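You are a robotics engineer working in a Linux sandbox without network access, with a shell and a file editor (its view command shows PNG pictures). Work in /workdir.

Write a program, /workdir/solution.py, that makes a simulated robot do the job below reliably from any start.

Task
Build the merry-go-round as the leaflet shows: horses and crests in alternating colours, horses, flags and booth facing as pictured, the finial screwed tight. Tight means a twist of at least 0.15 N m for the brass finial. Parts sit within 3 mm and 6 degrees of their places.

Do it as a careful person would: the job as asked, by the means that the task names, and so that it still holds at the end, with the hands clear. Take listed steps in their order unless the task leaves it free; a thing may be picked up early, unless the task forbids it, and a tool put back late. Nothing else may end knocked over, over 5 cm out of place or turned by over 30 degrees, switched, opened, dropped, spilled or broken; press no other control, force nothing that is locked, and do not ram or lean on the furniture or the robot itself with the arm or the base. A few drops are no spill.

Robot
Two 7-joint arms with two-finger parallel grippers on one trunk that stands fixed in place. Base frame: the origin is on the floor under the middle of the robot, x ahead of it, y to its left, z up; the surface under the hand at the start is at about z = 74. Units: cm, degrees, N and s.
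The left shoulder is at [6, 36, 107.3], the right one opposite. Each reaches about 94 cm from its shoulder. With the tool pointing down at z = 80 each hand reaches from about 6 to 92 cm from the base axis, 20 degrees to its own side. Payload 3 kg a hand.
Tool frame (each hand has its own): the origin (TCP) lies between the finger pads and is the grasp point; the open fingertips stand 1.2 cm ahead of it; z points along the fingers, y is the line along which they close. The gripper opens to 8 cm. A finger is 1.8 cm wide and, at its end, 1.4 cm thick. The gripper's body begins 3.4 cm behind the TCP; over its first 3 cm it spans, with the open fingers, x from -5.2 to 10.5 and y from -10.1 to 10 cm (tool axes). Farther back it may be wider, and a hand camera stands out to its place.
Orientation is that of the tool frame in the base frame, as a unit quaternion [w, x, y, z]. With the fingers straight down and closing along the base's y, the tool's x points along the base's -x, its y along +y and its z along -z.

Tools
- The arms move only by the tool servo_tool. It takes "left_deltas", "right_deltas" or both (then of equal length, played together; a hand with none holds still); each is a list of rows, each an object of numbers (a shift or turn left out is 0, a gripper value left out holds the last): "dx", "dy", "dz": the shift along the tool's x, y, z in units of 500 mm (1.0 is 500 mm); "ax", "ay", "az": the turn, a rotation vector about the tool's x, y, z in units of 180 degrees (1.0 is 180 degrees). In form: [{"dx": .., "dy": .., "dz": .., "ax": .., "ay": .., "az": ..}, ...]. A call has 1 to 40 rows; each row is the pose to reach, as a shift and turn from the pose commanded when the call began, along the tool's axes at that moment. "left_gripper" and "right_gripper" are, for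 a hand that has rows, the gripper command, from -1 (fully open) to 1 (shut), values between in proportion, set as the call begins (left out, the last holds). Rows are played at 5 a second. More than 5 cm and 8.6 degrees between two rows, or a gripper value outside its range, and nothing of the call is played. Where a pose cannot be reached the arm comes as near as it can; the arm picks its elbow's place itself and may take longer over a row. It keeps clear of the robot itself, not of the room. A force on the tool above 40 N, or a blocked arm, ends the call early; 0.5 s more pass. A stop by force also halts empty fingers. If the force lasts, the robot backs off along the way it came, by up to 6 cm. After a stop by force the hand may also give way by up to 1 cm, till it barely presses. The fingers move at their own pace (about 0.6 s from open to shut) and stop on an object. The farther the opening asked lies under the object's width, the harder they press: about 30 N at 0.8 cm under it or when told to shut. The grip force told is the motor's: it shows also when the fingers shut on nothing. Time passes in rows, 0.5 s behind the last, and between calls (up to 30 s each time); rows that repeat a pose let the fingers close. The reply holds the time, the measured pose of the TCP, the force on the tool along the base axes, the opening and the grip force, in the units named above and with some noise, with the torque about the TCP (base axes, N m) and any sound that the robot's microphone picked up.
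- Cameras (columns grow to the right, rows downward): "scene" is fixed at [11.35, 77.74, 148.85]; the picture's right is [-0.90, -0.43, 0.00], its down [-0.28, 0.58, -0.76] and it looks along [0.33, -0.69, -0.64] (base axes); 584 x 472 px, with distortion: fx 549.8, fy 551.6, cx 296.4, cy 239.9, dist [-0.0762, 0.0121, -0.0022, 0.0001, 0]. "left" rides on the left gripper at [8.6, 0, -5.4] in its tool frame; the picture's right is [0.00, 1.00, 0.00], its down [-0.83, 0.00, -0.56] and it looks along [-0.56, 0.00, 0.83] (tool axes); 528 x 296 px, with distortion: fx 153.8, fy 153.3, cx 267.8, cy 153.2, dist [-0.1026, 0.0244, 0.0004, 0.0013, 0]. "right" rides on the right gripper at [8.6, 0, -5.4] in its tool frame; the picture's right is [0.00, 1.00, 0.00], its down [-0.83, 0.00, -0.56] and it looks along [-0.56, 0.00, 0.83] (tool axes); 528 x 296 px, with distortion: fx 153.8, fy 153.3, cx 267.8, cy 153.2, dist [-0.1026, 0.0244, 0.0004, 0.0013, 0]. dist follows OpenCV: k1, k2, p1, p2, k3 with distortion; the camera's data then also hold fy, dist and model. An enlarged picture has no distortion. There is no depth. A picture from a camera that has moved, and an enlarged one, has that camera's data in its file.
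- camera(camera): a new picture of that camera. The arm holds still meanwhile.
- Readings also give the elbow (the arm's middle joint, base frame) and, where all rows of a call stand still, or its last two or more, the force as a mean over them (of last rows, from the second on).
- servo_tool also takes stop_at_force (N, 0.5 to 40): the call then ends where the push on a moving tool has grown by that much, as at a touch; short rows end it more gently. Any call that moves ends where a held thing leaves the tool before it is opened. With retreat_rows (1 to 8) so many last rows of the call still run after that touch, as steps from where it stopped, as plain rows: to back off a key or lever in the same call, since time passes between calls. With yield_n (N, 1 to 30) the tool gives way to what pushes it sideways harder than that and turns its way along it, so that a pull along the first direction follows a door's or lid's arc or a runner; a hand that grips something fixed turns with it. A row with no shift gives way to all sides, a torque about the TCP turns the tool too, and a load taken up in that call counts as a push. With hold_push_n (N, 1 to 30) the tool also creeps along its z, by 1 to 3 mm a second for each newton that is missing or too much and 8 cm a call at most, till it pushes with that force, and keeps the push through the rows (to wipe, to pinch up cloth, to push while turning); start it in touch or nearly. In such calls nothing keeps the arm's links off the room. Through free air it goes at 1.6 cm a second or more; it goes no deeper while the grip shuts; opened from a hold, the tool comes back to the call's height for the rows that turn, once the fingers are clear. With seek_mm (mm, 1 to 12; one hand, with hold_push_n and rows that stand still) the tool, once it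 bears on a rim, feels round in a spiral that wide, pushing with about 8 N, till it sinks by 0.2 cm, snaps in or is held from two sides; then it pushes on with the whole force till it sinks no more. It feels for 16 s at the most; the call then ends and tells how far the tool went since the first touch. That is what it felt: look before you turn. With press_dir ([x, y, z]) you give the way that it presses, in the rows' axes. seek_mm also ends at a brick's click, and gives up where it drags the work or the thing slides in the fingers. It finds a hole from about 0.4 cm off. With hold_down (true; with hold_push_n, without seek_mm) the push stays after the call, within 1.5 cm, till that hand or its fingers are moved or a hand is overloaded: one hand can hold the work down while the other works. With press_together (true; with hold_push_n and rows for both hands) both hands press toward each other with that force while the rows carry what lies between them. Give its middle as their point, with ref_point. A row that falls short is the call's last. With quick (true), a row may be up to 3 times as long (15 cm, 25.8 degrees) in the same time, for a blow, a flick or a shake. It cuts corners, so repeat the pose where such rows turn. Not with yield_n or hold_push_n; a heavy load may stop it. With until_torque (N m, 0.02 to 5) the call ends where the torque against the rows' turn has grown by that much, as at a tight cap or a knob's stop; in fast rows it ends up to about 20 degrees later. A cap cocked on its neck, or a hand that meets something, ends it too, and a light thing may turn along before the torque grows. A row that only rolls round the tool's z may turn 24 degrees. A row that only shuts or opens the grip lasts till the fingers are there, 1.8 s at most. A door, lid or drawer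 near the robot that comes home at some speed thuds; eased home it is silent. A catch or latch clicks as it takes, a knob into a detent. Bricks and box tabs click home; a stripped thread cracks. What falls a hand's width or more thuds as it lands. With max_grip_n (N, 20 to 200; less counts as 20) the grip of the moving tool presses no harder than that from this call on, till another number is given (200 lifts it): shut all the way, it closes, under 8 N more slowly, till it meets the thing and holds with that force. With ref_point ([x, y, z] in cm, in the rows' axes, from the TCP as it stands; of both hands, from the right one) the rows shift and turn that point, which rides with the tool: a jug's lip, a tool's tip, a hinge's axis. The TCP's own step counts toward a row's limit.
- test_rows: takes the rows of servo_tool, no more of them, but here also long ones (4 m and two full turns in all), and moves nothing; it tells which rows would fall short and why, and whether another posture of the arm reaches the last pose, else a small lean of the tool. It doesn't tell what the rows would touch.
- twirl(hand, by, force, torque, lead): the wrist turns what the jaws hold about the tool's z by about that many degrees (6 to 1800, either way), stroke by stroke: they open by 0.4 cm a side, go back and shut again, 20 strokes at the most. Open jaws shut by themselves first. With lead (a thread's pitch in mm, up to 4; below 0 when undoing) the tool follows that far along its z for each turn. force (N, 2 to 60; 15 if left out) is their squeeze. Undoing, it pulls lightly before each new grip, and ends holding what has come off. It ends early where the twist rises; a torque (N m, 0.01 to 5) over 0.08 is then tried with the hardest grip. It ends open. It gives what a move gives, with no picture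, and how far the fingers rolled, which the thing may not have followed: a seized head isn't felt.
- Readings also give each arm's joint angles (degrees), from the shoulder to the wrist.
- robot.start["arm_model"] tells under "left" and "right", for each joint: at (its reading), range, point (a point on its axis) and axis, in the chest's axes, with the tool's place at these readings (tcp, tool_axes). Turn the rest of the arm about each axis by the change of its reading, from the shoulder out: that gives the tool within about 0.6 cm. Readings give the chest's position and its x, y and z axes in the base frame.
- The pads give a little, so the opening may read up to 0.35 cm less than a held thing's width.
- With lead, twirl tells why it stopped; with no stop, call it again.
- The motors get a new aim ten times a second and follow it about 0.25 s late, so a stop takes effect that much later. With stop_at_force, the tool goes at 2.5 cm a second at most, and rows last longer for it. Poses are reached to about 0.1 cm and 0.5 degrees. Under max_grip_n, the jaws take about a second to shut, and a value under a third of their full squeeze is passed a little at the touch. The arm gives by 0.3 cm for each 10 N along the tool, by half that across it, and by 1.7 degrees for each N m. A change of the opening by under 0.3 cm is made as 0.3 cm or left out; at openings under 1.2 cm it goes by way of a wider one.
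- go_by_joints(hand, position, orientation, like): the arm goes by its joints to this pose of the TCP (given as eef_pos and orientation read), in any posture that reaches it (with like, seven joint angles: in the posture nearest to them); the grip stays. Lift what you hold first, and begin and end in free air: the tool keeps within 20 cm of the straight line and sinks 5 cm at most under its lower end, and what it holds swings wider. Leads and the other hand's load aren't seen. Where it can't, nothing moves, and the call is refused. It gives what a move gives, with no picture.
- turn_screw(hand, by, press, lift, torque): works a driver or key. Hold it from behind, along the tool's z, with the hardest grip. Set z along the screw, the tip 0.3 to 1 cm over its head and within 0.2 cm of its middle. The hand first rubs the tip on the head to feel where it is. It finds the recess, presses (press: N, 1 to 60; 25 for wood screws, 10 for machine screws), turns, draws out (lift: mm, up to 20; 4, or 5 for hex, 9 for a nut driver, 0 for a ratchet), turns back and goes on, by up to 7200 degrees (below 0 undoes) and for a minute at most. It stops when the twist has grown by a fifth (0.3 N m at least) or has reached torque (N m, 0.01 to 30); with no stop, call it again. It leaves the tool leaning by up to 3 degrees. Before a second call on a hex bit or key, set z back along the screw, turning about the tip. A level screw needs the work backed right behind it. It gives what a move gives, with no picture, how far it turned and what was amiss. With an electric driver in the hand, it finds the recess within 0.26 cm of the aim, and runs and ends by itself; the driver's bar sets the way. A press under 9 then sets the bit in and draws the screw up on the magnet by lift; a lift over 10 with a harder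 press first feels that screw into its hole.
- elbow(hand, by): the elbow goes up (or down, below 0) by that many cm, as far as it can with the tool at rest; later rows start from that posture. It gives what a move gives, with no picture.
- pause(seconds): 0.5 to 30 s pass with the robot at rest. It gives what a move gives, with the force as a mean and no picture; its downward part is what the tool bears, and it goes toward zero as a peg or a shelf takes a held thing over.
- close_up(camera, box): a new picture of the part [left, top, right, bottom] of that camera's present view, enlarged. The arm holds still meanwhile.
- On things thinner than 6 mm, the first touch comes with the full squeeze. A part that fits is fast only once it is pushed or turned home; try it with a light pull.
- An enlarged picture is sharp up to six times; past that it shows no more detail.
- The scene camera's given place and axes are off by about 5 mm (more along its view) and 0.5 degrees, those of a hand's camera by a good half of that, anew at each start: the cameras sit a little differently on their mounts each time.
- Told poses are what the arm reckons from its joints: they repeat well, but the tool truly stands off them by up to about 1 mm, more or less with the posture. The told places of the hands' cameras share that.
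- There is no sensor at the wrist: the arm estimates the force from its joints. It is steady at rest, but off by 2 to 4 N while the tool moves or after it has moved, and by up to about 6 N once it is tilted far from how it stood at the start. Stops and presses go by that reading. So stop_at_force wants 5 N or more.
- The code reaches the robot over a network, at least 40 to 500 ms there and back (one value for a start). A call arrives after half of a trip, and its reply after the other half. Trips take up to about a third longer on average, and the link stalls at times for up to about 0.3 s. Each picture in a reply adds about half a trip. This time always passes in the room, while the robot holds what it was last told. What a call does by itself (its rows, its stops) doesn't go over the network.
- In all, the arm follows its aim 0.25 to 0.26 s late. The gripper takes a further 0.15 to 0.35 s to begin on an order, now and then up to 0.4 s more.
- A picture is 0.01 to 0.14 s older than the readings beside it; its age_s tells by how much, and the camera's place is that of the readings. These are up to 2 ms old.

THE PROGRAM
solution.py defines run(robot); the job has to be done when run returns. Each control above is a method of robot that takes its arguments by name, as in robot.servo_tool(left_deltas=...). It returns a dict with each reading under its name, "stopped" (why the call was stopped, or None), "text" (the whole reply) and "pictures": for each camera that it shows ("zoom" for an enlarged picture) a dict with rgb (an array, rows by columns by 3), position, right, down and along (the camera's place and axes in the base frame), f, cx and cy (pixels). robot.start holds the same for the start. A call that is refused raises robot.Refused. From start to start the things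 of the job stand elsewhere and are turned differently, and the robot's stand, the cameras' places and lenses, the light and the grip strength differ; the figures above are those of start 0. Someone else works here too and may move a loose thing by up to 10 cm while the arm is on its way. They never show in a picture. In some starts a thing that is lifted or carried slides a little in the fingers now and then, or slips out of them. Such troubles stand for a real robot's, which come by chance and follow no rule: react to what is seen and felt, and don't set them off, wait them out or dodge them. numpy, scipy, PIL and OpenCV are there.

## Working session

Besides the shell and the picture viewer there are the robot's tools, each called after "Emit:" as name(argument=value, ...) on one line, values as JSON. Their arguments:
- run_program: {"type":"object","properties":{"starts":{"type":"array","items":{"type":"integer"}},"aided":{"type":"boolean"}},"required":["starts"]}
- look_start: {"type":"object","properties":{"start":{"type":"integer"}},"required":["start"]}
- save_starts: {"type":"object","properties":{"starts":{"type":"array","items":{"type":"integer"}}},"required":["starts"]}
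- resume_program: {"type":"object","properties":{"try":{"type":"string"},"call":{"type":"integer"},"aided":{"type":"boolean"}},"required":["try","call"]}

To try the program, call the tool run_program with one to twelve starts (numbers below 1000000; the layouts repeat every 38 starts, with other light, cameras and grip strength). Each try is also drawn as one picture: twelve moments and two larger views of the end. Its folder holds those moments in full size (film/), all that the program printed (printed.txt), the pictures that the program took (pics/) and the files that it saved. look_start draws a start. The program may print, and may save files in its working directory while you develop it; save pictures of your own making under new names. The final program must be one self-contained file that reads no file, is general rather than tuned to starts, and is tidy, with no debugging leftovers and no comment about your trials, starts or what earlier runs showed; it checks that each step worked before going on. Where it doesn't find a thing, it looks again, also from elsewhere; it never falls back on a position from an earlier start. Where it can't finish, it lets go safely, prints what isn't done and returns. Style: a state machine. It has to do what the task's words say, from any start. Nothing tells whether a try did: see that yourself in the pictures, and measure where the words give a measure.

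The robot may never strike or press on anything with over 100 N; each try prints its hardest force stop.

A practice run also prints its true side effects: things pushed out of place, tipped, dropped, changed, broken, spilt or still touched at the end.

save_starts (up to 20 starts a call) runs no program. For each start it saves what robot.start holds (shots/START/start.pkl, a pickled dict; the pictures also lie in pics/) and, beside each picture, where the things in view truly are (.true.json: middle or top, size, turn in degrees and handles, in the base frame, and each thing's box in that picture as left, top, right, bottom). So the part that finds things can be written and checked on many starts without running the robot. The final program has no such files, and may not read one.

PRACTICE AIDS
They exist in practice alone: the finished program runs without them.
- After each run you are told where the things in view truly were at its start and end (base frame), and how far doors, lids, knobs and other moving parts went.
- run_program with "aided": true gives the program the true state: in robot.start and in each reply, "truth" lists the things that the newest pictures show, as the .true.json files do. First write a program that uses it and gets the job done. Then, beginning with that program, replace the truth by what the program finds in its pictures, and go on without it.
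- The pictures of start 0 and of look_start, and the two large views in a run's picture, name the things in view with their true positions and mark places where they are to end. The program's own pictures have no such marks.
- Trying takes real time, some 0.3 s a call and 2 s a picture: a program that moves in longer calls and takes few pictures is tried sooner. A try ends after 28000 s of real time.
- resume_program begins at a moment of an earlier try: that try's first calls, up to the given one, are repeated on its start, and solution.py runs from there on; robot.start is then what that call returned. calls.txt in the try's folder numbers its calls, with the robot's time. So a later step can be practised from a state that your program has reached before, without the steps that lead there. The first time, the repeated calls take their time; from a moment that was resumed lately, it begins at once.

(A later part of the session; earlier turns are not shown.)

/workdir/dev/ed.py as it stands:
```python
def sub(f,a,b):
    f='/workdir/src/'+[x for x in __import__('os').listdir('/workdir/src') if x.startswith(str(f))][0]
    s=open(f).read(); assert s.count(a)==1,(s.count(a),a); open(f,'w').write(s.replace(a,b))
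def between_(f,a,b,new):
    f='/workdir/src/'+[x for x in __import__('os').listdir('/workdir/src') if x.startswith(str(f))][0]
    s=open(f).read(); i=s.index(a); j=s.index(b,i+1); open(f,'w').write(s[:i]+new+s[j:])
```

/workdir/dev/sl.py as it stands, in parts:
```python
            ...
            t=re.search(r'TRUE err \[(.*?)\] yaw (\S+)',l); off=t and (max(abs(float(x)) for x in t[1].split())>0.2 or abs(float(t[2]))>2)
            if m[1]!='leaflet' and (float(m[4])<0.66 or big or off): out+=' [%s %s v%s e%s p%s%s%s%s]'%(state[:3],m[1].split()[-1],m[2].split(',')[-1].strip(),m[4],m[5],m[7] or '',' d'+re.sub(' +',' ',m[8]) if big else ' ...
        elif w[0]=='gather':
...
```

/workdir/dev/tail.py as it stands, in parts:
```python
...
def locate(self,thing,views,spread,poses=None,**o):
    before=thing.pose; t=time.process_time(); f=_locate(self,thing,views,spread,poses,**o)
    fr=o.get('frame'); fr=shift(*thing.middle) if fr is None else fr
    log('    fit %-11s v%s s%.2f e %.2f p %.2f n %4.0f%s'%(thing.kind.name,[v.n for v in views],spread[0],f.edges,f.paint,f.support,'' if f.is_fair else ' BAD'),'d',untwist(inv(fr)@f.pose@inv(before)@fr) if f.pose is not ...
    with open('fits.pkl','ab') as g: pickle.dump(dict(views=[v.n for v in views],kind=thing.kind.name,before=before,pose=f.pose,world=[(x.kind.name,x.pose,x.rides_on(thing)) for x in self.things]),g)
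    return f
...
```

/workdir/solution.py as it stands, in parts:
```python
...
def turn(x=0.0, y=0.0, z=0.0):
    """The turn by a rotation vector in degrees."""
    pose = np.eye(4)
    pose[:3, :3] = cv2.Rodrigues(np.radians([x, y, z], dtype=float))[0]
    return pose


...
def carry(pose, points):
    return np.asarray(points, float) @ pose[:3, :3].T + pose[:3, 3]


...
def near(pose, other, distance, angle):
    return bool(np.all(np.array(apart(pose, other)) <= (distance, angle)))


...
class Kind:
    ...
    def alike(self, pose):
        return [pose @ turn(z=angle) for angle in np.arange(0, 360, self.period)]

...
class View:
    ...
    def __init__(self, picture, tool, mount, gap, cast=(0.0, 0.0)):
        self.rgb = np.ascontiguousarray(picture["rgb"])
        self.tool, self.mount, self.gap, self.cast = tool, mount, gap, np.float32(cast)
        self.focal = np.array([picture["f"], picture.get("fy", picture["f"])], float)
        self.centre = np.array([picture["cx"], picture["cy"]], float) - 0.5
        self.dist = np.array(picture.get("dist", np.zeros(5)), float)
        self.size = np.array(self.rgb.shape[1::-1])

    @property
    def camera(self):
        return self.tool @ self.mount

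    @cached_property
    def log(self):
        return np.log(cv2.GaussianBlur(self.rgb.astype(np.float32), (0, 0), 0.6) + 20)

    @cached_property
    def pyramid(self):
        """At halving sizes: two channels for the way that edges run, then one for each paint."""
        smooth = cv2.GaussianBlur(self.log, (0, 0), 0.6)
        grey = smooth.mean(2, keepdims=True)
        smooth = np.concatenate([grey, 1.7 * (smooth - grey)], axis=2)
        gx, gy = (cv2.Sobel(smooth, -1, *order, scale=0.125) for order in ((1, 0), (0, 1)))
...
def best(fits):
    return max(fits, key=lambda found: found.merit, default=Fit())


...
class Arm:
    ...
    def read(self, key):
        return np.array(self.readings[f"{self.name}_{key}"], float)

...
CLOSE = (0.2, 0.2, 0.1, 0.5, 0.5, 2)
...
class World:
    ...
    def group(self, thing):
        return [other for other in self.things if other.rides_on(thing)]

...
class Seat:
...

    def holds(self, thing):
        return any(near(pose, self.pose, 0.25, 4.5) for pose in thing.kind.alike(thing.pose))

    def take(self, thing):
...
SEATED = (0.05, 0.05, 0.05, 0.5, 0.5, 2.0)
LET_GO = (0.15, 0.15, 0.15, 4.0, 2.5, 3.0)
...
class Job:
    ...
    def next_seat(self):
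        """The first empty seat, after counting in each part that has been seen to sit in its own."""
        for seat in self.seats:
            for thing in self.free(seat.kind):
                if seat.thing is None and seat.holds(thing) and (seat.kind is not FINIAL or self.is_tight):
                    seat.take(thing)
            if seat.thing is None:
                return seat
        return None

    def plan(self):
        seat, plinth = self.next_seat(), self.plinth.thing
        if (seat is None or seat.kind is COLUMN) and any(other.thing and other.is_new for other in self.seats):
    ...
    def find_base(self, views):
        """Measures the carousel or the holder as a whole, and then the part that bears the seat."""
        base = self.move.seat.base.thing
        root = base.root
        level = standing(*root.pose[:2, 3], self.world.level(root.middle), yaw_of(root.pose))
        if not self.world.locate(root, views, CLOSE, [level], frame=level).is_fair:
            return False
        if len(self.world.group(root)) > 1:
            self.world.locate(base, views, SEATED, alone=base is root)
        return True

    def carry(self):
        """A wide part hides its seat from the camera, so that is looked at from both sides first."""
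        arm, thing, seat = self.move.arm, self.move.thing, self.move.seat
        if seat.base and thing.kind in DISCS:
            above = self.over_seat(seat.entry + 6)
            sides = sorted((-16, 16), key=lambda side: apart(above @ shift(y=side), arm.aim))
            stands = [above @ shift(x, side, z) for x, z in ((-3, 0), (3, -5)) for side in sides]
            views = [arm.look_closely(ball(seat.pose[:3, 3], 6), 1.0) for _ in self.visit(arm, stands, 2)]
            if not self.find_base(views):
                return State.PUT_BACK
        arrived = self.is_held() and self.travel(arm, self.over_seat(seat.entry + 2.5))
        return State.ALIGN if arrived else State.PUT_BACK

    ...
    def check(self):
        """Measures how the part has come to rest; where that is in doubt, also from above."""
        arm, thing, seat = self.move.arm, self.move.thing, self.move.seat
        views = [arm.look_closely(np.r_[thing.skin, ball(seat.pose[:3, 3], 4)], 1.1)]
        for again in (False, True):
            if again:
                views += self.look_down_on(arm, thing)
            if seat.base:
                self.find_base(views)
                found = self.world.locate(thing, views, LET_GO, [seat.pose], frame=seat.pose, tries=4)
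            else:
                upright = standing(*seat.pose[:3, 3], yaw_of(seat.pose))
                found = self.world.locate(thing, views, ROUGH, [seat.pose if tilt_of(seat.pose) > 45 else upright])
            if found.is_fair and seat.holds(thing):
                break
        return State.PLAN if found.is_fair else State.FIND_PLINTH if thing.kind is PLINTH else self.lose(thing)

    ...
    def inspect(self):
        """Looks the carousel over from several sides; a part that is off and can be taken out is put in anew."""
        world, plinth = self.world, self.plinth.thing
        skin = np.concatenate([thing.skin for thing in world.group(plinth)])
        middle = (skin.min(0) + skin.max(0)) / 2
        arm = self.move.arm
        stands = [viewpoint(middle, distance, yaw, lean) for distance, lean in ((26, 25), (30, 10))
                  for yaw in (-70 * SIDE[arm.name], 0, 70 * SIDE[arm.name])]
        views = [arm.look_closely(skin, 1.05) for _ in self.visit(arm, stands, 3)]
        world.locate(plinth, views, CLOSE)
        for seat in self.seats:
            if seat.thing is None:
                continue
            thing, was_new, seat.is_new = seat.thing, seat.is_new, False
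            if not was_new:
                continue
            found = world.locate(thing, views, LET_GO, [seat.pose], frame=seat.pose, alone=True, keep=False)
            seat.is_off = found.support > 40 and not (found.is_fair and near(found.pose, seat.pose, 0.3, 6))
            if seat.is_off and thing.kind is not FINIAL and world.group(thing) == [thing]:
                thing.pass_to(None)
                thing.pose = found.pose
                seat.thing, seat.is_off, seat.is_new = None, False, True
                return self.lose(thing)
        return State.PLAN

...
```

```bash
cd /workdir && python dev/sl.py 024 6 | cut -c1-1800; grep -A32 "^INSPECT" runs/024_start1/log.txt | cut -c1-170
```

```text
== 024_start1
#382 finial r y0>-3: [ALI finial v394 e0.62 p0.82] [ALI finial v394 e0.63 p0.83] [ALI plinth v394 e0.62 p0.83] [ALI canopy v394 e0.62 p0.86] [ALI finial v396 e0.65 p0.79] [ALI plinth v396 e0.61 p0.87] [ALI canopy v396 e0.64 p0.79] <INS #398 STOP stopp> <INS #399 STOP stopp> [REG plinth v405 e0.55 p0.85] [REG canopy v405 e0.64 p0.80] [REG finial v405 e0.65 p0.76] [REG plinth v413 e0.60 p0.87] [REG finial v413 e0.63 p0.78] [REG plinth v421 e0.52 p0.76] [REG canopy v421 e0.64 p0.77] [REG finial v421 e0.61 p0.72] [REG plinth v429 e0.49 p0.84] [REG canopy v429 e0.65 p0.85] [REG plinth v437 e0.53 p0.80] [REG canopy v437 e0.64 p0.84] [REG plinth v445 e0.47 p0.77] [REG canopy v445 e0.65 p0.78] [REG finial v445 e0.60 p0.74] r0.0/0.15 [REG plinth v456 e0.48 p0.78] [REG canopy v456 e0.63 p0.75] [REG finial v456 e0.63 p0.70] r0.0/0.10 [REG plinth v467 e0.46 p0.84] [REG canopy v467 e0.58 p0.72] [REG finial v467 e0.64 p0.64] r0.0/0.12 [REG plinth v478 e0.47 p0.86] [REG canopy v478 e0.58 p0.79] r3.2/0.10 [REG plinth v489 e0.57 p0.89] [REG canopy v489 e0.65 p0.75] r4.0/0.04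 [CHE plinth v500 e0.51 p0.87] [CHE canopy v500 e0.62 p0.83] [CHE finial v500 e0.67 p0.60 d[-0.06 -0.07 0.02 -0.27 0.13 73.59]]
#500 booth r REST y93>-30:
#518 booth r y60>-4 l30>30: [APP booth v522 e0.79 p0.70 d[ 0.03 0.03 0.01 -0.25 0.67 179.58]]
#522 booth r y-121>-4 l30>30: [ALI plinth v536 e0.56 p0.48] [ALI plinth v536 e0.62 p0.88] [ALI plinth v538 e0.51 p0.44] [ALI plinth v538 e0.62 p0.99] <INS #540 STOP stopp> <INS #541 STOP stopp> <INS #542 STOP stopp> [CHE plinth v546 e0.55 p0.83]
#546 flag r y5>-3 l40>40: [GRA flag v555 e0.53 p0.98] [GRA flag v552 e0.59 p0.98] [LIF flag v559 e0.62 p0.80] [LIF flag v559 e0.72 p0.88 d[-0.06 -0.03 0.03 -0.17 2.68 0.33]] [ALI plinth v561 e0.55 p0.47] [ALI plinth v561 e0.56 p1.00] [ALI plinth v563 e0.58 p0.47] [ALI plinth v563 e0.54 p0.58] [CHE plinth v568 e0.58 p0.61] [CHE plinth v568 e0.64 p1.00] [CHE flag v568 e0.64 p0.99]
#568 flag r y4>-3 l40>40: [APP flag v572 e0.64 p0.99] [GRA flag v575 e0.49 p0.98 d[ 0.22 -0.03 0.05 -0.08 0.03 -0.15]] [GRA flag v572 e0.50 p0.99 d[-0.24 0.03 -0.02 0.03 -0.13 -0.02]] [LIF flag v579 e0.49 p0.89] [ALI flag v581 e0.63 p0.84] [ALI flag v581 e0.78 p0.86 d[-0.07 0.02 -0.06 -0.2 3.24 0.6 ]] [ALI plinth v581 e0.56 p0.65] [ALI plinth v581 e0.62 p0.86] [ALI plinth v583 e0.52 p0.64] [ALI plinth v583 e0.55 p0.83] [CHE plinth v588 e0.55 p0.56] [CHE plinth v588 e0.59 p0.86] INSPECT <INS no route> [INS plinth v594 e0.60 p0.64] [INS horse v594 e0.59 p0.27] [INS horse v594 e0.61 p0.29] [INS horse v594 e0.00 p0.00 BAD] [INS horse v594 e0.60 p0.00 BAD] [INS crest v594 e0.46 p1.00] [INS canopy v594 e0.56 p0.81] FINISH
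INSPECT call 588 real 711
  #589 servo_tool r rows 19 t 1177 pos [ 59.7  -13.44  94.84] F [ 1.8  2.5 -0.2] gap 1.54 gf 0.1 J [119 -84 -89 125 -81  62  -7]  
  #591 servo_tool r rows 13 t 1181 pos [51.85 -2.13 94.79] F [ 0.7  1.9 -0.2] gap 1.54 gf 0.0 J [140 -66 -89 129 -96  76  93]  
  NO ROUTE right [59.79  9.39 94.81] yaw -70 tilt 25
  #593 servo_tool r rows 17 t 1186 pos [ 60.1  -12.95 100.4 ] F [-0.5  0.7 -1.2] gap 1.54 gf 0.2 J [128 -78 -81 115 -75  84  -6]  
    fit plinth      v[590, 592, 594] s0.20 e 0.60 p 0.64 n 5151 d [-0.12  0.08  0.04  0.02 -0.49 -0.09]  5.6s
    fit platform    v[590, 592, 594] s0.15 e 0.74 p 0.71 n  568 d [ 0.04 -0.06  0.03 -0.29  0.09  0.18]  0.2s
    fit white horse v[590, 592, 594] s0.15 e 0.59 p 0.27 n  148 d [ 0.01  0.01 -0.03  0.57  0.4  -0.1 ]  0.1s
    fit brown horse v[590, 592, 594] s0.15 e 0.73 p 0.56 n  237 d [-0.01  0.01 -0.03 -1.25  0.44  0.62]  0.1s
    fit white horse v[590, 592, 594] s0.15 e 0.61 p 0.29 n  114 d [-0.    0.03 -0.04 -0.47 -0.3  -0.01]  0.1s
    fit brown horse v[590, 592, 594] s0.15 e 0.00 p 0.00 n    0 BAD d [-0.02  0.   -0.04  0.1   0.34  0.17]  0.1s
    fit white horse v[590, 592, 594] s0.15 e 0.60 p 0.00 n    3 BAD d [-0.01  0.04 -0.05  0.18  0.1   0.19]  0.1s
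    fit brown horse v[590, 592, 594] s0.15 e 0.66 p 0.72 n   60 d [-0.03  0.05 -0.12 -0.35 -0.21 -0.66]  0.1s
    fit column      v[590, 592, 594] s0.15 e 0.66 p 0.82 n   15 d [ 0.03 -0.   -0.02  0.44 -0.33  0.06]  0.2s
    fit upper deck  v[590, 592, 594] s0.15 e 0.67 p 0.68 n  752 d [ 0.01 -0.06  0.02  0.25  0.27  0.47]  0.6s
    fit blue crest  v[590, 592, 594] s0.15 e 0.66 p 0.38 n  240 d [ 0.01  0.04 -0.03  1.43 -0.06  0.26]  0.1s
    fit teal crest  v[590, 592, 594] s0.15 e 0.69 p 0.98 n  295 d [-0.05  0.02  0.03  1.55 -0.89  0.38]  0.1s
    fit blue crest  v[590, 592, 594] s0.15 e 0.70 p 0.87 n  215 d [-0.03  0.03 -0.02 -0.07  0.72 -0.04]  0.1s
    fit teal crest  v[590, 592, 594] s0.15 e 0.66 p 0.93 n  155 d [-0.06 -0.03 -0.03  1.22 -0.25  0.75]  0.1s
    fit blue crest  v[590, 592, 594] s0.15 e 0.46 p 1.00 n  148 d [-0.02 -0.04 -0.03 -0.89  0.19  0.92]  0.1s
    fit teal crest  v[590, 592, 594] s0.15 e 0.67 p 0.87 n  203 d [ 0.06 -0.03  0.02 -0.89 -0.22 -0.69]  0.1s
    fit canopy      v[590, 592, 594] s0.15 e 0.56 p 0.81 n  512 d [-0.07  0.02  0.08 -1.97  0.66  0.57]  0.2s
    fit finial      v[590, 592, 594] s0.15 e 0.72 p 0.41 n  152 d [ 0.03  0.03  0.04 -0.78 -0.62 -0.07]  0.1s
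    fit booth       v[590, 592, 594] s0.15 e 0.70 p 0.54 n  146 d [-0.03  0.08 -0.11  0.67  0.09  1.14]  0.1s
    fit flag        v[590, 592, 594] s0.15 e 0.80 p 0.34 n  193 d [ 0.03  0.11 -0.01 -0.51 -0.14  0.71]  0.1s
    fit flag        v[590, 592, 594] s0.15 e 0.74 p 0.42 n  220 d [-0.01  0.03 -0.01  1.47  0.32  0.57]  0.1s
PLAN call 594 real 740
FINISH call 594 real 740
  #595 servo_tool r rows 15 t 1198 pos [ 47.98 -50.03 102.09] F [ 1.4  3.1 -0.6] gap 1.54 gf 0.0 J [ 72 -79 -70 136 -68  96  31]  
```

View /workdir/runs/024_start1/film.png

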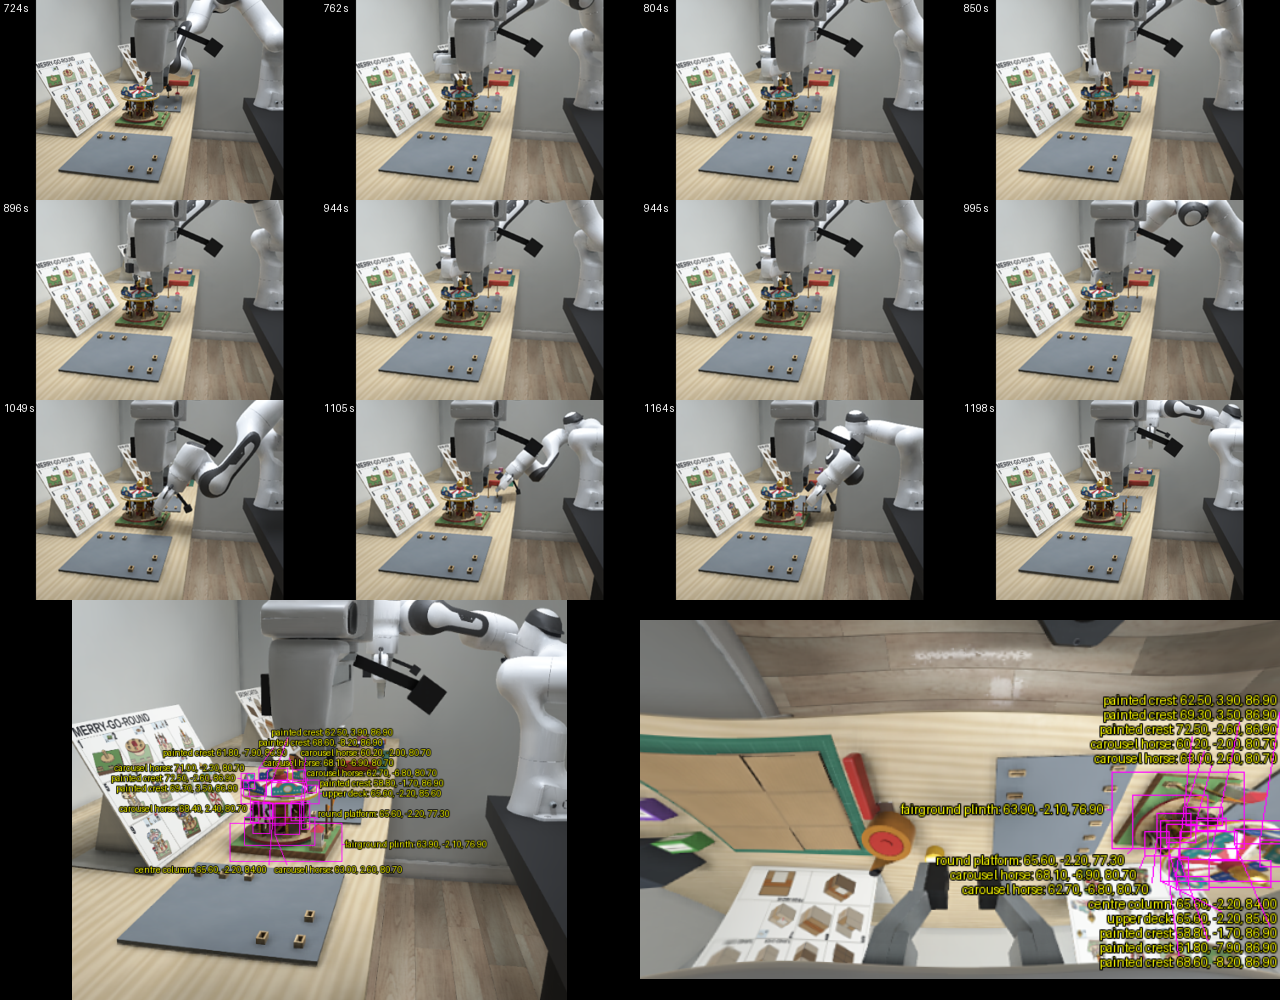

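```bash
cd /workdir && cat dev/vf.py | head -40; python dev/vf.py 024 592r 590r 575 579 581 583
```

```text
"""view fits: python dev/vf.py RUN n1 n2 ... ; suffix r = raw, b = before pose"""
import sys; sys.path.insert(0,'/workdir/dev')
from lib import *
KINDS={k.name:k for k in [MAT,LEAFLET,HORSE_HOLDER,CREST_HOLDER,FLAG_HOLDER,PLINTH,PLATFORM,DECK,CANOPY,COLUMN,*HORSES,*CRESTS,FINIAL,BOOTH,FLAG]}
def many(path):
    with open(path,'rb') as f:
        while True:
            try: yield pickle.load(f)
            except EOFError: return
def rdir(r): return glob.glob('/workdir/runs/'+r+'*')[0] if not glob.glob('/workdir/runs/'+r) else '/workdir/runs/'+r
def getviews(r):
    out={}
    for d in many(rdir(r)+'/views.pkl'):
        out[d['n']]=d
    return out
def asview(d):
    v=View({**d['pic'],'rgb':cv2.imdecode(d['png'],1)},d['tool'],d['mount'],d['gap'],d['cast']); v.n=d['n']; return v
if __name__=='__main__':
    V=getviews(sys.argv[1]); F=list(many(rdir(sys.argv[1])+'/fits.pkl')); ims=[]
    for a in sys.argv[2:]:
        n=int(a.rstrip('rb')); v=asview(V[n]); fs=[f for f in F if n in f['views']]; items=[]
        if fs and not a.endswith('r'):
            items=[(KINDS[k].shape,p) for k,p,_ in fs[-1]['world'] if k not in('mat','leaflet')]
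        cover=np.concatenate([carry(p,s.triangles) for s,p in items]+[carry(v.tool,hand_triangles(v.gap))])
        ims.append(overlay(v,items,1.5,cover)[::-1,::-1])
    mont(ims,2 if len(ims)>1 else 1,1,'/workdir/pics/a.png',sys.argv[2:])
```

View /workdir/pics/a.png

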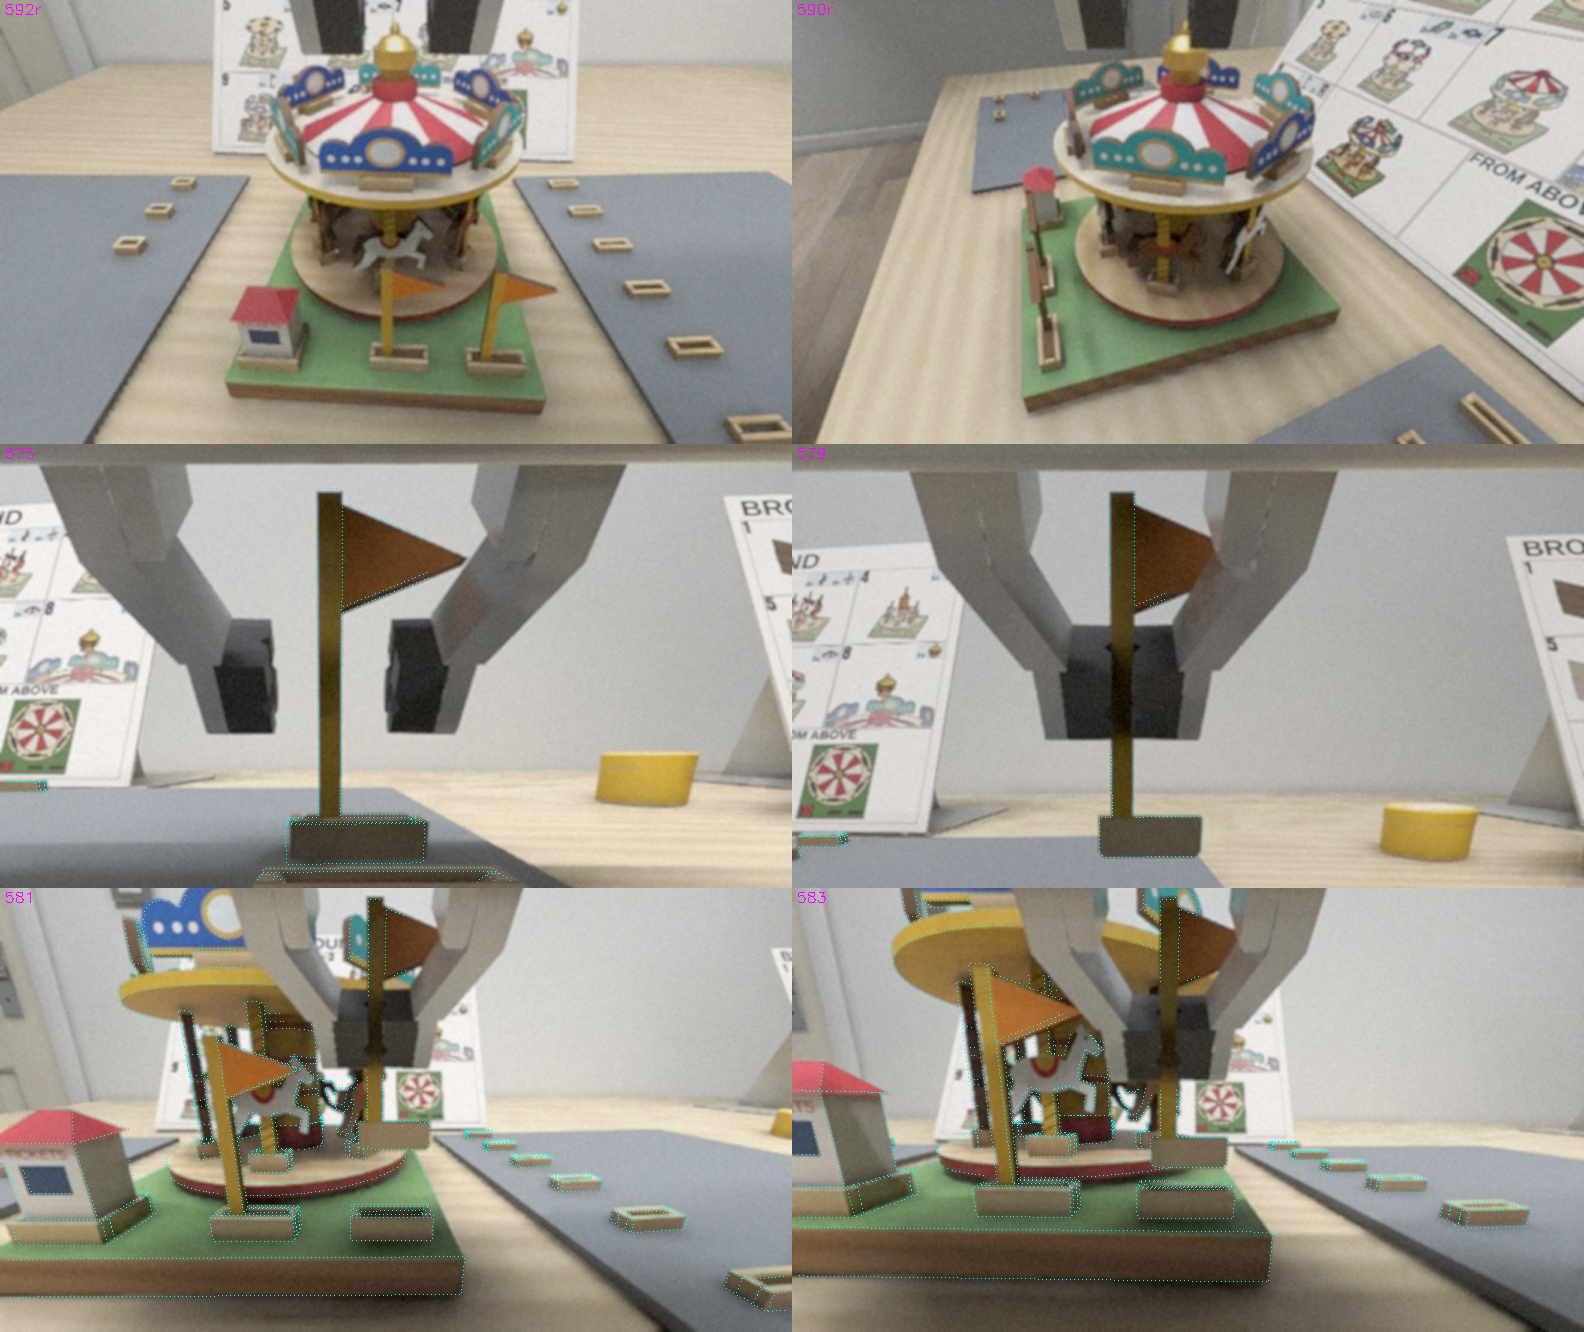

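```bash
cd /workdir/dev && cat > e1.py <<'EOF'
from ed import *
between_('60','''        if not self.world.locate(root, views, CLOSE, [level]''','''    def carry(self):''','''        fits = [self.world.locate(root, views, CLOSE, [level], frame=level)]
        if len(self.world.group(root)) > 1:
            fits.append(self.world.locate(base, views, SEATED, alone=base is root))
        return best(fits).is_fair

''')
sub('60','found = self.world.locate(thing, views, LET_GO, [seat.pose], frame=seat.pose, tries=4)','found = self.world.locate(thing, views, LET_GO, seat.either_way, frame=seat.pose, tries=4)')
between_('60','''            found = world.locate(thing, views, LET_GO, [seat.pose]''','''            if seat.is_off and''','''            found = world.locate(thing, views, LET_GO, seat.either_way, frame=seat.pose, alone=True, keep=False)
            seat.is_off = found.support > 60 and not (found.is_fair and seat.holds(found.pose, 0.3, 6))
''')
sub('50','''    def holds(self, thing):
        return any(near(pose, self.pose, 0.25, 4.5) for pose in thing.kind.alike(thing.pose))
''','''    @property
    def either_way(self):
        return [self.pose, self.pose @ turn(z=180)]

    def holds(self, pose, distance=0.25, angle=4.5):
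        return any(near(other, self.pose, distance, angle) for other in self.kind.alike(pose))
''')
sub('60','seat.thing is None and seat.holds(thing) and','seat.thing is None and seat.holds(thing.pose) and')
sub('60','if found.is_fair and seat.holds(thing):','if found.is_fair and seat.holds(thing.pose):')
sub('60','''            if seat.thing is None:
                continue
            thing, was_new, seat.is_new = seat.thing, seat.is_new, False
            if not was_new:
                continue
''','''            if seat.thing is None or not seat.is_new:
                continue
            thing, seat.is_new = seat.thing, False
''')
EOF
python e1.py && cd .. && sed -i "s/float(m\[4\])<0.66 or big or off/float(m[4])<(0.5 if m[1] in ('plinth','canopy','finial','flag') or state=='INSPECT' else 0.62) or m[7] or (big and not (m[1]=='finial' and max(map(abs,dd[:5]))<3)) or off/" dev/sl.py && echo "{}" > dev/cfg.txt; cat src/*.py dev/tail.py > solution.py;  python -c "import ast;ast.parse(open('solution.py').read())"
```

```text
(no output)
```

Emit:
run_program(starts=[3,7,0,20])

```text
start 3: the program ran to its end; ended at 1500 s after 736 calls; force stops 0; side effects: none; picture: runs/025_start3/film.png
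truly, at the start (base frame, cm): fairground plinth middle [55.0, 1.7, 76.9], turned -90.0 degrees; round platform middle [65.2, 46.7, 75.8], turned -141.0 degrees; carousel horse middle [48.9, 42.8, 78.6], turned -91.0 degrees; carousel horse middle [43.6, 35.9, 78.6], turned -91.0 degrees; carousel horse middle [65.6, 23.5, 78.6], turned -91.0 degrees; carousel horse middle [43.7, 42.9, 78.6], turned -91.0 degrees; carousel horse middle [61.0, 23.5, 78.6], turned -91.0 degrees; carousel horse middle [56.4, 23.6, 78.6], turned -91.0 degrees; centre column middle [42.0, -23.8, 80.3], turned -121.0 degrees; upper deck middle [64.7, -33.1, 75.5], turned 36.0 degrees; painted crest middle [40.7, -16.3, 76.3], turned -87.0 degrees; painted crest middle [45.3, -16.1, 76.3], turned -87.0 degrees; painted crest middle [54.5, -15.6, 76.3], turned -87.0 degrees; painted crest middle [49.9, -15.8, 76.3], turned -87.0 degrees; painted crest middle [59.1, -15.3, 76.3], turned -87.0 degrees; painted crest middle [63.7, -15.1, 76.3], turned -87.0 degrees
truly, at the end (base frame, cm): fairground plinth middle [55.0, 1.7, 76.9], turned -90.0 degrees; round platform middle [56.8, 1.7, 77.3], turned -149.0 degrees; carousel horse middle [59.3, 6.4, 80.7], turned 151.0 degrees; carousel horse middle [62.1, 1.9, 80.7], turned 91.0 degrees; carousel horse middle [59.6, -2.9, 80.7], turned 31.0 degrees; carousel horse middle [53.9, 6.2, 80.7], turned -148.0 degrees; carousel horse middle [51.4, 1.5, 80.7], turned -89.0 degrees; carousel horse middle [54.2, -3.1, 80.7], turned -28.0 degrees; centre column middle [56.7, 1.7, 84.0], turned -90.0 degrees; upper deck middle [56.7, 1.6, 85.6], turned 32.0 degrees; painted crest middle [49.8, 1.4, 86.9], turned -88.0 degrees; painted crest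 middle [53.5, -4.4, 86.9], turned 152.0 degrees; painted crest middle [60.4, -4.1, 86.9], turned -148.0 degrees; painted crest middle [63.3, 1.9, 86.9], turned -88.0 degrees; painted crest middle [60.0, 7.8, 86.9], turned 152.0 degrees; painted crest middle [53.1, 7.4, 86.9], turned -148.0 degrees
Not done: flag
seated 19 attempts 1111111111211111331c calls 736 real 2084 cpu 222

start 7: the program ran to its end; ended at 1512 s after 690 calls; force stops 0; side effects: none; picture: runs/025_start7/film.png
truly, at the start (base frame, cm): fairground plinth middle [59.2, 1.6, 76.9], turned -77.0 degrees; round platform middle [71.9, 43.0, 75.8], turned 87.0 degrees; carousel horse middle [53.7, 43.4, 78.6], turned -93.0 degrees; carousel horse middle [48.1, 36.7, 78.6], turned -93.0 degrees; carousel horse middle [69.5, 23.4, 78.6], turned -93.0 degrees; carousel horse middle [48.5, 43.7, 78.6], turned -93.0 degrees; carousel horse middle [65.0, 23.7, 78.6], turned -93.0 degrees; carousel horse middle [60.4, 24.0, 78.6], turned -93.0 degrees; centre column middle [54.2, -22.9, 80.3], turned 179.0 degrees; upper deck middle [70.1, -32.8, 75.5], turned 147.0 degrees; painted crest middle [44.2, -15.6, 76.3], turned -88.0 degrees; painted crest middle [48.8, -15.4, 76.3], turned -88.0 degrees; painted crest middle [58.0, -15.1, 76.3], turned -88.0 degrees; painted crest middle [53.4, -15.2, 76.3], turned -88.0 degrees; painted crest middle [62.6, -14.9, 76.3], turned -88.0 degrees; painted crest middle [67.2, -14.7, 76.3], turned -88.0 degrees
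truly, at the end (base frame, cm): fairground plinth middle [59.3, 1.6, 76.9], turned -78.0 degrees; round platform middle [61.0, 1.9, 77.3], turned 103.0 degrees; carousel horse middle [59.4, -3.3, 80.7], turned -18.0 degrees; carousel horse middle [64.6, -2.0, 80.7], turned 43.0 degrees; carousel horse middle [57.2, 5.8, 80.7], turned -137.0 degrees; carousel horse middle [55.7, 0.6, 80.7], turned -77.0 degrees; carousel horse middle [66.2, 3.2, 80.7], turned 103.0 degrees; centre column middle [60.9, 1.9, 84.0], turned -135.0 degrees; upper deck middle [60.9, 2.0, 85.6], turned 165.0 degrees; painted crest middle [54.4, 0.2, 86.9], turned -75.0 degrees; painted crest middle [59.2, -4.6, 86.9], turned 165.0 degrees; painted crest middle [65.8, -2.8, 86.9], turned -135.0 degrees; painted crest middle [67.5, 3.8, 86.9], turned -74.0 degrees; painted crest middle [62.6, 8.5, 86.9], turned 165.0 degrees; painted crest middle [56.1, 6.7, 86.9], turned -134.0 degrees; striped roof middle [60.9, 2.0, 87.0], turned 75.0 degrees
Not done: blue crest
seated 19 attempts 1112111111111c112111 calls 690 real 2037 cpu 186

start 0: the program ran to its end; ended at 1434 s after 542 calls; force stops 0; side effects: none; picture: runs/025_start0/film.png
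truly, at the start (base frame, cm): fairground plinth middle [48.8, -7.7, 76.9], turned 79.0 degrees; round platform middle [58.3, 34.3, 75.8], turned 33.0 degrees; carousel horse middle [43.2, 32.4, 78.6], turned -90.0 degrees; carousel horse middle [38.0, 25.4, 78.6], turned -90.0 degrees; carousel horse middle [60.2, 13.4, 78.6], turned -90.0 degrees; carousel horse middle [38.0, 32.4, 78.6], turned -90.0 degrees; carousel horse middle [55.6, 13.4, 78.6], turned -90.0 degrees; carousel horse middle [51.0, 13.4, 78.6], turned -90.0 degrees; centre column middle [40.2, -35.5, 80.3], turned 8.0 degrees; upper deck middle [57.2, -43.5, 75.5], turned 117.0 degrees; painted crest middle [34.0, -26.3, 76.3], turned -87.0 degrees; painted crest middle [38.6, -26.0, 76.3], turned -87.0 degrees; painted crest middle [47.8, -25.5, 76.3], turned -87.0 degrees; painted crest middle [43.2, -25.7, 76.3], turned -87.0 degrees; painted crest middle [52.4, -25.2, 76.3], turned -87.0 degrees; painted crest middle [57.0, -24.9, 76.3], turned -87.0 degrees
truly, at the end (base frame, cm): fairground plinth middle [48.8, -7.7, 76.9], turned -90.0 degrees; round platform middle [50.5, -7.7, 77.3], turned 29.0 degrees; carousel horse middle [53.2, -3.1, 80.7], turned 149.0 degrees; carousel horse middle [56.0, -7.8, 80.7], turned 89.0 degrees; carousel horse middle [53.2, -12.4, 80.7], turned 29.0 degrees; carousel horse middle [47.9, -3.1, 80.7], turned -151.0 degrees; carousel horse middle [45.2, -7.7, 80.7], turned -91.0 degrees; carousel horse middle [47.9, -12.4, 80.7], turned -31.0 degrees; centre column middle [50.5, -7.7, 84.0], turned 30.0 degrees; upper deck middle [50.6, -7.8, 85.6], turned 90.0 degrees; painted crest middle [54.0, -1.9, 86.9], turned -30.0 degrees; painted crest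 middle [47.1, -13.6, 86.9], turned -30.0 degrees; painted crest middle [43.8, -7.7, 86.9], turned 90.0 degrees; painted crest middle [57.4, -7.8, 86.9], turned 89.0 degrees; painted crest middle [54.0, -13.8, 86.9], turned -150.0 degrees; painted crest middle [47.2, -1.9, 86.9], turned -150.0 degrees
Not done: flag, flag
seated 18 attempts 211111111111111111c0 calls 542 real 2061 cpu 312

start 20: the program ran to its end; ended at 897 s after 416 calls; force stops 0; side effects: none; picture: runs/025_start20/film.png
truly, at the start (base frame, cm): fairground plinth middle [74.1, 6.2, 76.9], turned 171.0 degrees; round platform middle [74.3, 45.0, 75.8], turned -90.0 degrees; carousel horse middle [62.7, 49.7, 78.6], turned -90.0 degrees; carousel horse middle [57.5, 42.7, 78.6], turned -90.0 degrees; carousel horse middle [79.7, 30.7, 78.6], turned -90.0 degrees; carousel horse middle [57.5, 49.7, 78.6], turned -90.0 degrees; carousel horse middle [75.1, 30.7, 78.6], turned -90.0 degrees; carousel horse middle [70.5, 30.7, 78.6], turned -90.0 degrees; centre column middle [61.4, -21.6, 80.3], turned -72.0 degrees; upper deck middle [74.7, -27.1, 75.5], turned -89.0 degrees; painted crest middle [57.4, -12.6, 76.3], turned -89.0 degrees; painted crest middle [62.0, -12.4, 76.3], turned -89.0 degrees; painted crest middle [71.2, -12.2, 76.3], turned -89.0 degrees; painted crest middle [66.6, -12.3, 76.3], turned -89.0 degrees; painted crest middle [75.8, -12.1, 76.3], turned -89.0 degrees; painted crest middle [80.4, -12.0, 76.3], turned -89.0 degrees
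truly, at the end (base frame, cm): fairground plinth middle [74.2, 6.1, 76.9], turned -90.0 degrees; round platform middle [75.9, 6.1, 77.3], turned -90.0 degrees; carousel horse middle [78.7, 1.5, 80.7], turned 30.0 degrees; carousel horse middle [81.4, 6.3, 80.7], turned 90.0 degrees; carousel horse middle [78.6, 10.9, 80.7], turned 150.0 degrees; carousel horse middle [73.2, 10.8, 80.7], turned -149.0 degrees; carousel horse middle [70.5, 6.0, 80.7], turned -90.0 degrees; carousel horse middle [73.4, 1.4, 80.7], turned -30.0 degrees; centre column middle [75.9, 6.1, 84.0], turned -90.0 degrees; upper deck middle [78.2, -30.9, 75.5], turned -90.0 degrees; painted crest middle [57.4, -12.6, 76.3], turned -89.0 degrees; painted crest middle [62.0, -12.4, 76.3], turned -89.0 degrees; painted crest middle [71.2, -12.2, 76.3], turned -89.0 degrees; painted crest middle [66.6, -12.3, 76.3], turned -89.0 degrees; painted crest middle [75.8, -12.1, 76.3], turned -89.0 degrees; painted crest middle [80.4, -12.0, 76.3], turned -89.0 degrees
Not done: upper deck, blue crest, teal crest, blue crest, teal crest, blue crest, teal crest, canopy, finial, booth, flag, flag
seated 8 attempts 21111111c00000000000 calls 416 real 1342 cpu 288
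```

```bash
cd /workdir; python dev/sl.py 025_start3 6 | cut -c1-700;  python dev/sl.py 025_start7 6 | cut -c1-600
```

```text
== 025_start3
 FIND_PLINTH m0.84 m0.80 <SUR no route> (platform [65.2 46.72 75.56] yaw 39 tilt 5) (canopy [43.61 20.83 76.18] yaw 19 tilt 6) (finial [ 48. -23.33 75.94] yaw -107 tilt 88)
#42 platform l y9>0 l5>0:
#63 white horse l y-1>0:
#80 brown horse l y-0>61:
#99 white horse l y-1>120:
#117 brown horse l y-1>-179:
#136 white horse l y-1>-119:
#154 brown horse l y-1>-58: <INS #168 STOP stopp> <INS #169 STOP stopp> INSPECT
#179 column r y-29>0:
#200 upper deck r y5>1:
#221 blue crest r y93>90:
#238 teal crest r y93>-30: [CHE crest v255 e0.89 p0.97 d[-0.04 -0.03 0.11 -7.9 -0.04 0.19]]
#257 teal crest r y-30>-30 l7>0:
#274 blue crest r y92>31:
#291 teal crest r y93>91:
#308 blue crest r y93>-29:
#325 teal crest r y92>31:
#342 canopy l y-11>2 l6>1:
#364 finial r REST y73>13:
#384 finial r REST y103>-30 l45>35: [CHE finial v401 e0.83 p0.54 d[-0.49 0.24 -0.22 -4.94 -8.54 -0.83]]
#403 finial r y-3>2: <INS #419 STOP stopp> <INS #420 STOP stopp> [REG plinth v426 e0.73 p0.89 d[ 0.01 -0.01 0.01 -0.1 -0.07 -2.97]] r0.0/0.19 r0.0/0.09 r0.0/0.02 <SCR #502 STOP stopp> <SCR #509 STOP stopp> [CHE plinth v513 e0.58 p0.85 d[ 0.13 0.04 0.05 0.12 -0.47 3.36]]
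#513 booth r y3>1 l36>35: <APP no route>
#516 booth r y3>1 l31>30: <APP no route>
#516 booth l y3>1 l36>35: [GRA booth v522 e0.56 p0.81] <INS #535 STOP stopp> <INS #536 STOP stopp> <INS #537 STOP stopp> <INS #538 STOP stopp> [CHE plinth v543 e0.66 p0.66 d[-0.02 -0.23 0.08 0.24 0.05 0.22]]
#543 flag l y2>0 l40>40: <APP no route> <INS #560 STOP stopp> <INS #561 STOP stopp> <INS #562 STOP stopp>
#565 flag r y3>0 l35>35: [CHE flag v588 e0.36 p0.12 BAD d[ 0.22 -0.09 0.1 -0.22 6.31 0.24]] [CHE flag v590 e0.30 p0.05 BAD d[-0.07 -0.17 -0.27 -4.06 -0.59 -0.32]] SEARCH [SEA flag v602 e0.31 p0.08 BAD d[-2.44 1.46 -0.11 -0.18 -0.95 -1.13]] {flag 1/1} (flag [ 50.25 -11.59 74.32] yaw 13 tilt 86) SEARCH {flag 0/0} SEARCH {flag 0/0} SEARCH {flag 0/0} SEARCH {flag 0/0} SEARCH {flag 0/0} SEARCH {flag 0/0} SEARCH {flag 0/0} SEARCH {flag 0/0} SEARCH {flag 0/0} SEARCH {flag 0/0} SEARCH {flag 0/0} FINISH
== 025_start7
 FIND_PLINTH m0.85 m0.85 (canopy [44.45 21.86 76.06] yaw 24 tilt 5)
#41 platform l y-4>12:
#62 white horse l y-2>13:
#79 brown horse l y-3>73: [ALI horse v89 e0.72 p0.86 d[ 0.14 0.01 0.21 -0.08 0.31 -0.12]]
#96 white horse l y-11>133: [APP horse v100 e0.61 p0.63 d[-0.1 0.11 0.31 0.51 -0.26 6.63]]
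#100 white horse l y-4>133:
#118 brown horse l y-2>-167: <INS #133 STOP stopp> [CHE horse v138 e0.90 p0.92 d[-0.01 0.33 0.01 -0.36 -0.38 0.21]]
#138 white horse l y-3>-107:
#155 brown horse l y-4>-47: INSPECT
#178 column r y-18>12: <INS #193 STOP stopp>
#197 upper deck r y-3>13: [CHE plinth v220 e0.93 p0.71 d[ 0.02 -0.22 0.13 -0.05 -0.08 0.04]]
#220 blue crest r y92>104:
#237 teal crest r y92>-17:
#254 blue crest r y92>43:
#271 teal crest r y92>104:
#288 blue crest r y93>-16:
#305 teal crest r y92>44:
#322 canopy l y-6>15 l5>0:
#344 finial r REST y32>0 l30>30:
#362 finial r y-1>15: <INS #378 STOP stopp> <INS #379 STOP stopp> [REG plinth v385 e0.86 p0.93 d[ 0.03 -0. -0. 0. -0.08 -4.17]] r0.0/0.10 r0.0/0.04 <SCR #458 STOP stopp> [REG plinth v462 e0.81 p0.90 d[ 0.01 0.01 -0.01 0.04 -0.02 2.52]] <SCR #465 STOP stopp> [CHE plinth v469 e0.71 p0.89 d[ 0.06 0.08 0.02 0.3 -0.15 3.04]]
#469 booth r y2>15 l36>35: [ALI plinth v484 e0.71 p0.64 d[-0.06 0.18 0.02 -0.51 0.45 -2.69]] <INS #488 STOP stopp> <INS #489 STOP stopp> <INS #490 STOP stopp>
#494 flag r y2>13 l40>40: <INS #511 STOP stopp>
#515 flag r y1>12 l40>39: <INS #532 STOP stopp> [CHE flag v536 e0.83 p0.99 d[ 0.02 0.03 -0.02 -2.63 0. -0. ]] INSPECT [INS crest v542 e0.76 p0.96 d[ 0.26 0.1 -0.03 0.37 0.99 3.11]] SEARCH {crest 0/0} SEARCH {crest 0/0} SEARCH {crest 0/0} SEARCH {crest 0/0} SEARCH {crest 0/0} SEARCH {crest 0/0} SEARCH {crest 0/0} SEARCH {crest 0/0} SEARCH {crest 0/0} SEARCH {crest 0/0} SEARCH {crest 0/0} SEARCH {crest 0/0} FINISH
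```

```bash
cd /workdir && python dev/sl.py 025_start0 6 | cut -c1-700;  python dev/sl.py 025_start20 6 | cut -c1-700; for s in 3 7 0 20; do grep -o "gf [0-9.]*" runs/025_start$s/log.txt | sort -k2 -n | tail -1; done
```

```text
== 025_start0
 FIND_PLINTH m0.77 m0.84 <SUR no route> <SUR no route>
#41 plinth r REST y169>0:
#61 platform l y3>0:
#83 white horse l y1>0:
#100 brown horse r y1>60:
#118 white horse r y0>120:
#135 brown horse l y-0>180:
#154 white horse l y0>-120:
#172 brown horse l y-0>-61: INSPECT
#197 column r y-28>0: [APP column v200 e0.93 p0.95 d[-0.04 0.03 0.08 0.04 0.26 5.05]] <INS #212 STOP stopp> <INS #213 STOP stopp>
#216 upper deck r y12>-15:
#237 blue crest r y93>-89:
#255 teal crest r y-87>-29:
#272 blue crest r y93>31:
#291 teal crest r y-87>91:
#309 blue crest r y-87>-29:
#328 teal crest r y93>31: [CHE crest v347 e0.85 p0.00 d[ 0.1 -0.03 -0.02 0.98 0.98 179.57]]
#347 canopy l y14>-0: [ALI canopy v362 e0.55 p0.86 d[ 0.05 0. 0.24 0.02 0.87 -3.22]] [CHE column v369 e0.61 p0.71]
#369 finial r y88>0: <INS #386 STOP stopp> <INS #387 STOP stopp> [REG plinth v393 e0.76 p0.88 d[-0.03 0.02 -0. 0.03 -0.03 -3.66]] r0.0/0.17 r0.0/0.11 r0.0/0.05 <SCR #469 STOP stopp> r3.8/0.03 [CHE plinth v484 e0.75 p0.91 d[ 0.12 0.07 0.05 0.1 -0.28 2.91]]
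#484 booth r y-121>-1 l30>30: <INS #503 STOP stopp> <INS #504 STOP stopp> <INS #505 STOP stopp> <INS #506 STOP stopp>
#509 flag r y3>-0 l40>40: <APP no route>
#509 flag r y3>-0 l45>45: <APP no route>
#509 flag r y3>-0 l35>35: <APP no route>
#511 flag r y-177>180 l45>45: <APP no route>
#511 flag r y-177>180 l40>40: <APP no route> SEARCH <SEA no route> <SEA no route> {flag 0/0}
#524 flag r y3>-0 l40>40: <APP no route>
#526 flag r y3>-0 l35>35: <APP no route>
#526 flag r y3>-0 l45>45: <APP no route>
#527 flag r y-177>180 l45>45: <APP no route>
#528 flag r y-177>180 l40>40: <APP no route> SEARCH <SEA no route> <SEA no route> {flag 0/0} FINISH
== 025_start20
 FIND_PLINTH m0.77 m0.82 (canopy [55.26 27.4 76.08] yaw 27 tilt 5)
#42 plinth l REST y-39>60:
#59 platform l y0>0: <CAR no route>
#80 white horse l y-1>1:
#97 brown horse l y0>61:
#114 white horse l y-1>121 l30>30:
#132 brown horse l y0>-179 l30>30:
#151 white horse l y-2>-119:
#169 brown horse l y-0>-59: <INS #183 STOP stopp> INSPECT
#193 column l y18>-0:
#210 upper deck r REST y1>0:
#228 upper deck r REST y0>0:
#245 upper deck r REST y0>-0:
#262 upper deck r REST y0>0:
#279 upper deck r REST y0>0:
#296 upper deck r REST y0>0: [LIF deck v304 e0.40 p0.72 BAD d[ 0.09 0.01 0.14 -0.36 -2.78 1.36]] [LIF deck v304 e0.85 p0.89 d[ 0.02 -0. 0.65 -0.09 0.01 0.08]]
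#313 upper deck r REST y-0>0:
#330 upper deck r REST y-0>0:
#347 upper deck r REST y-0>0:
#364 upper deck r REST y-0>0:
#381 upper deck r REST y-0>0:
#398 upper deck r REST y-0>0: FINISH
gf 44.8
gf 36.8
gf 31.0
gf 40.8
```

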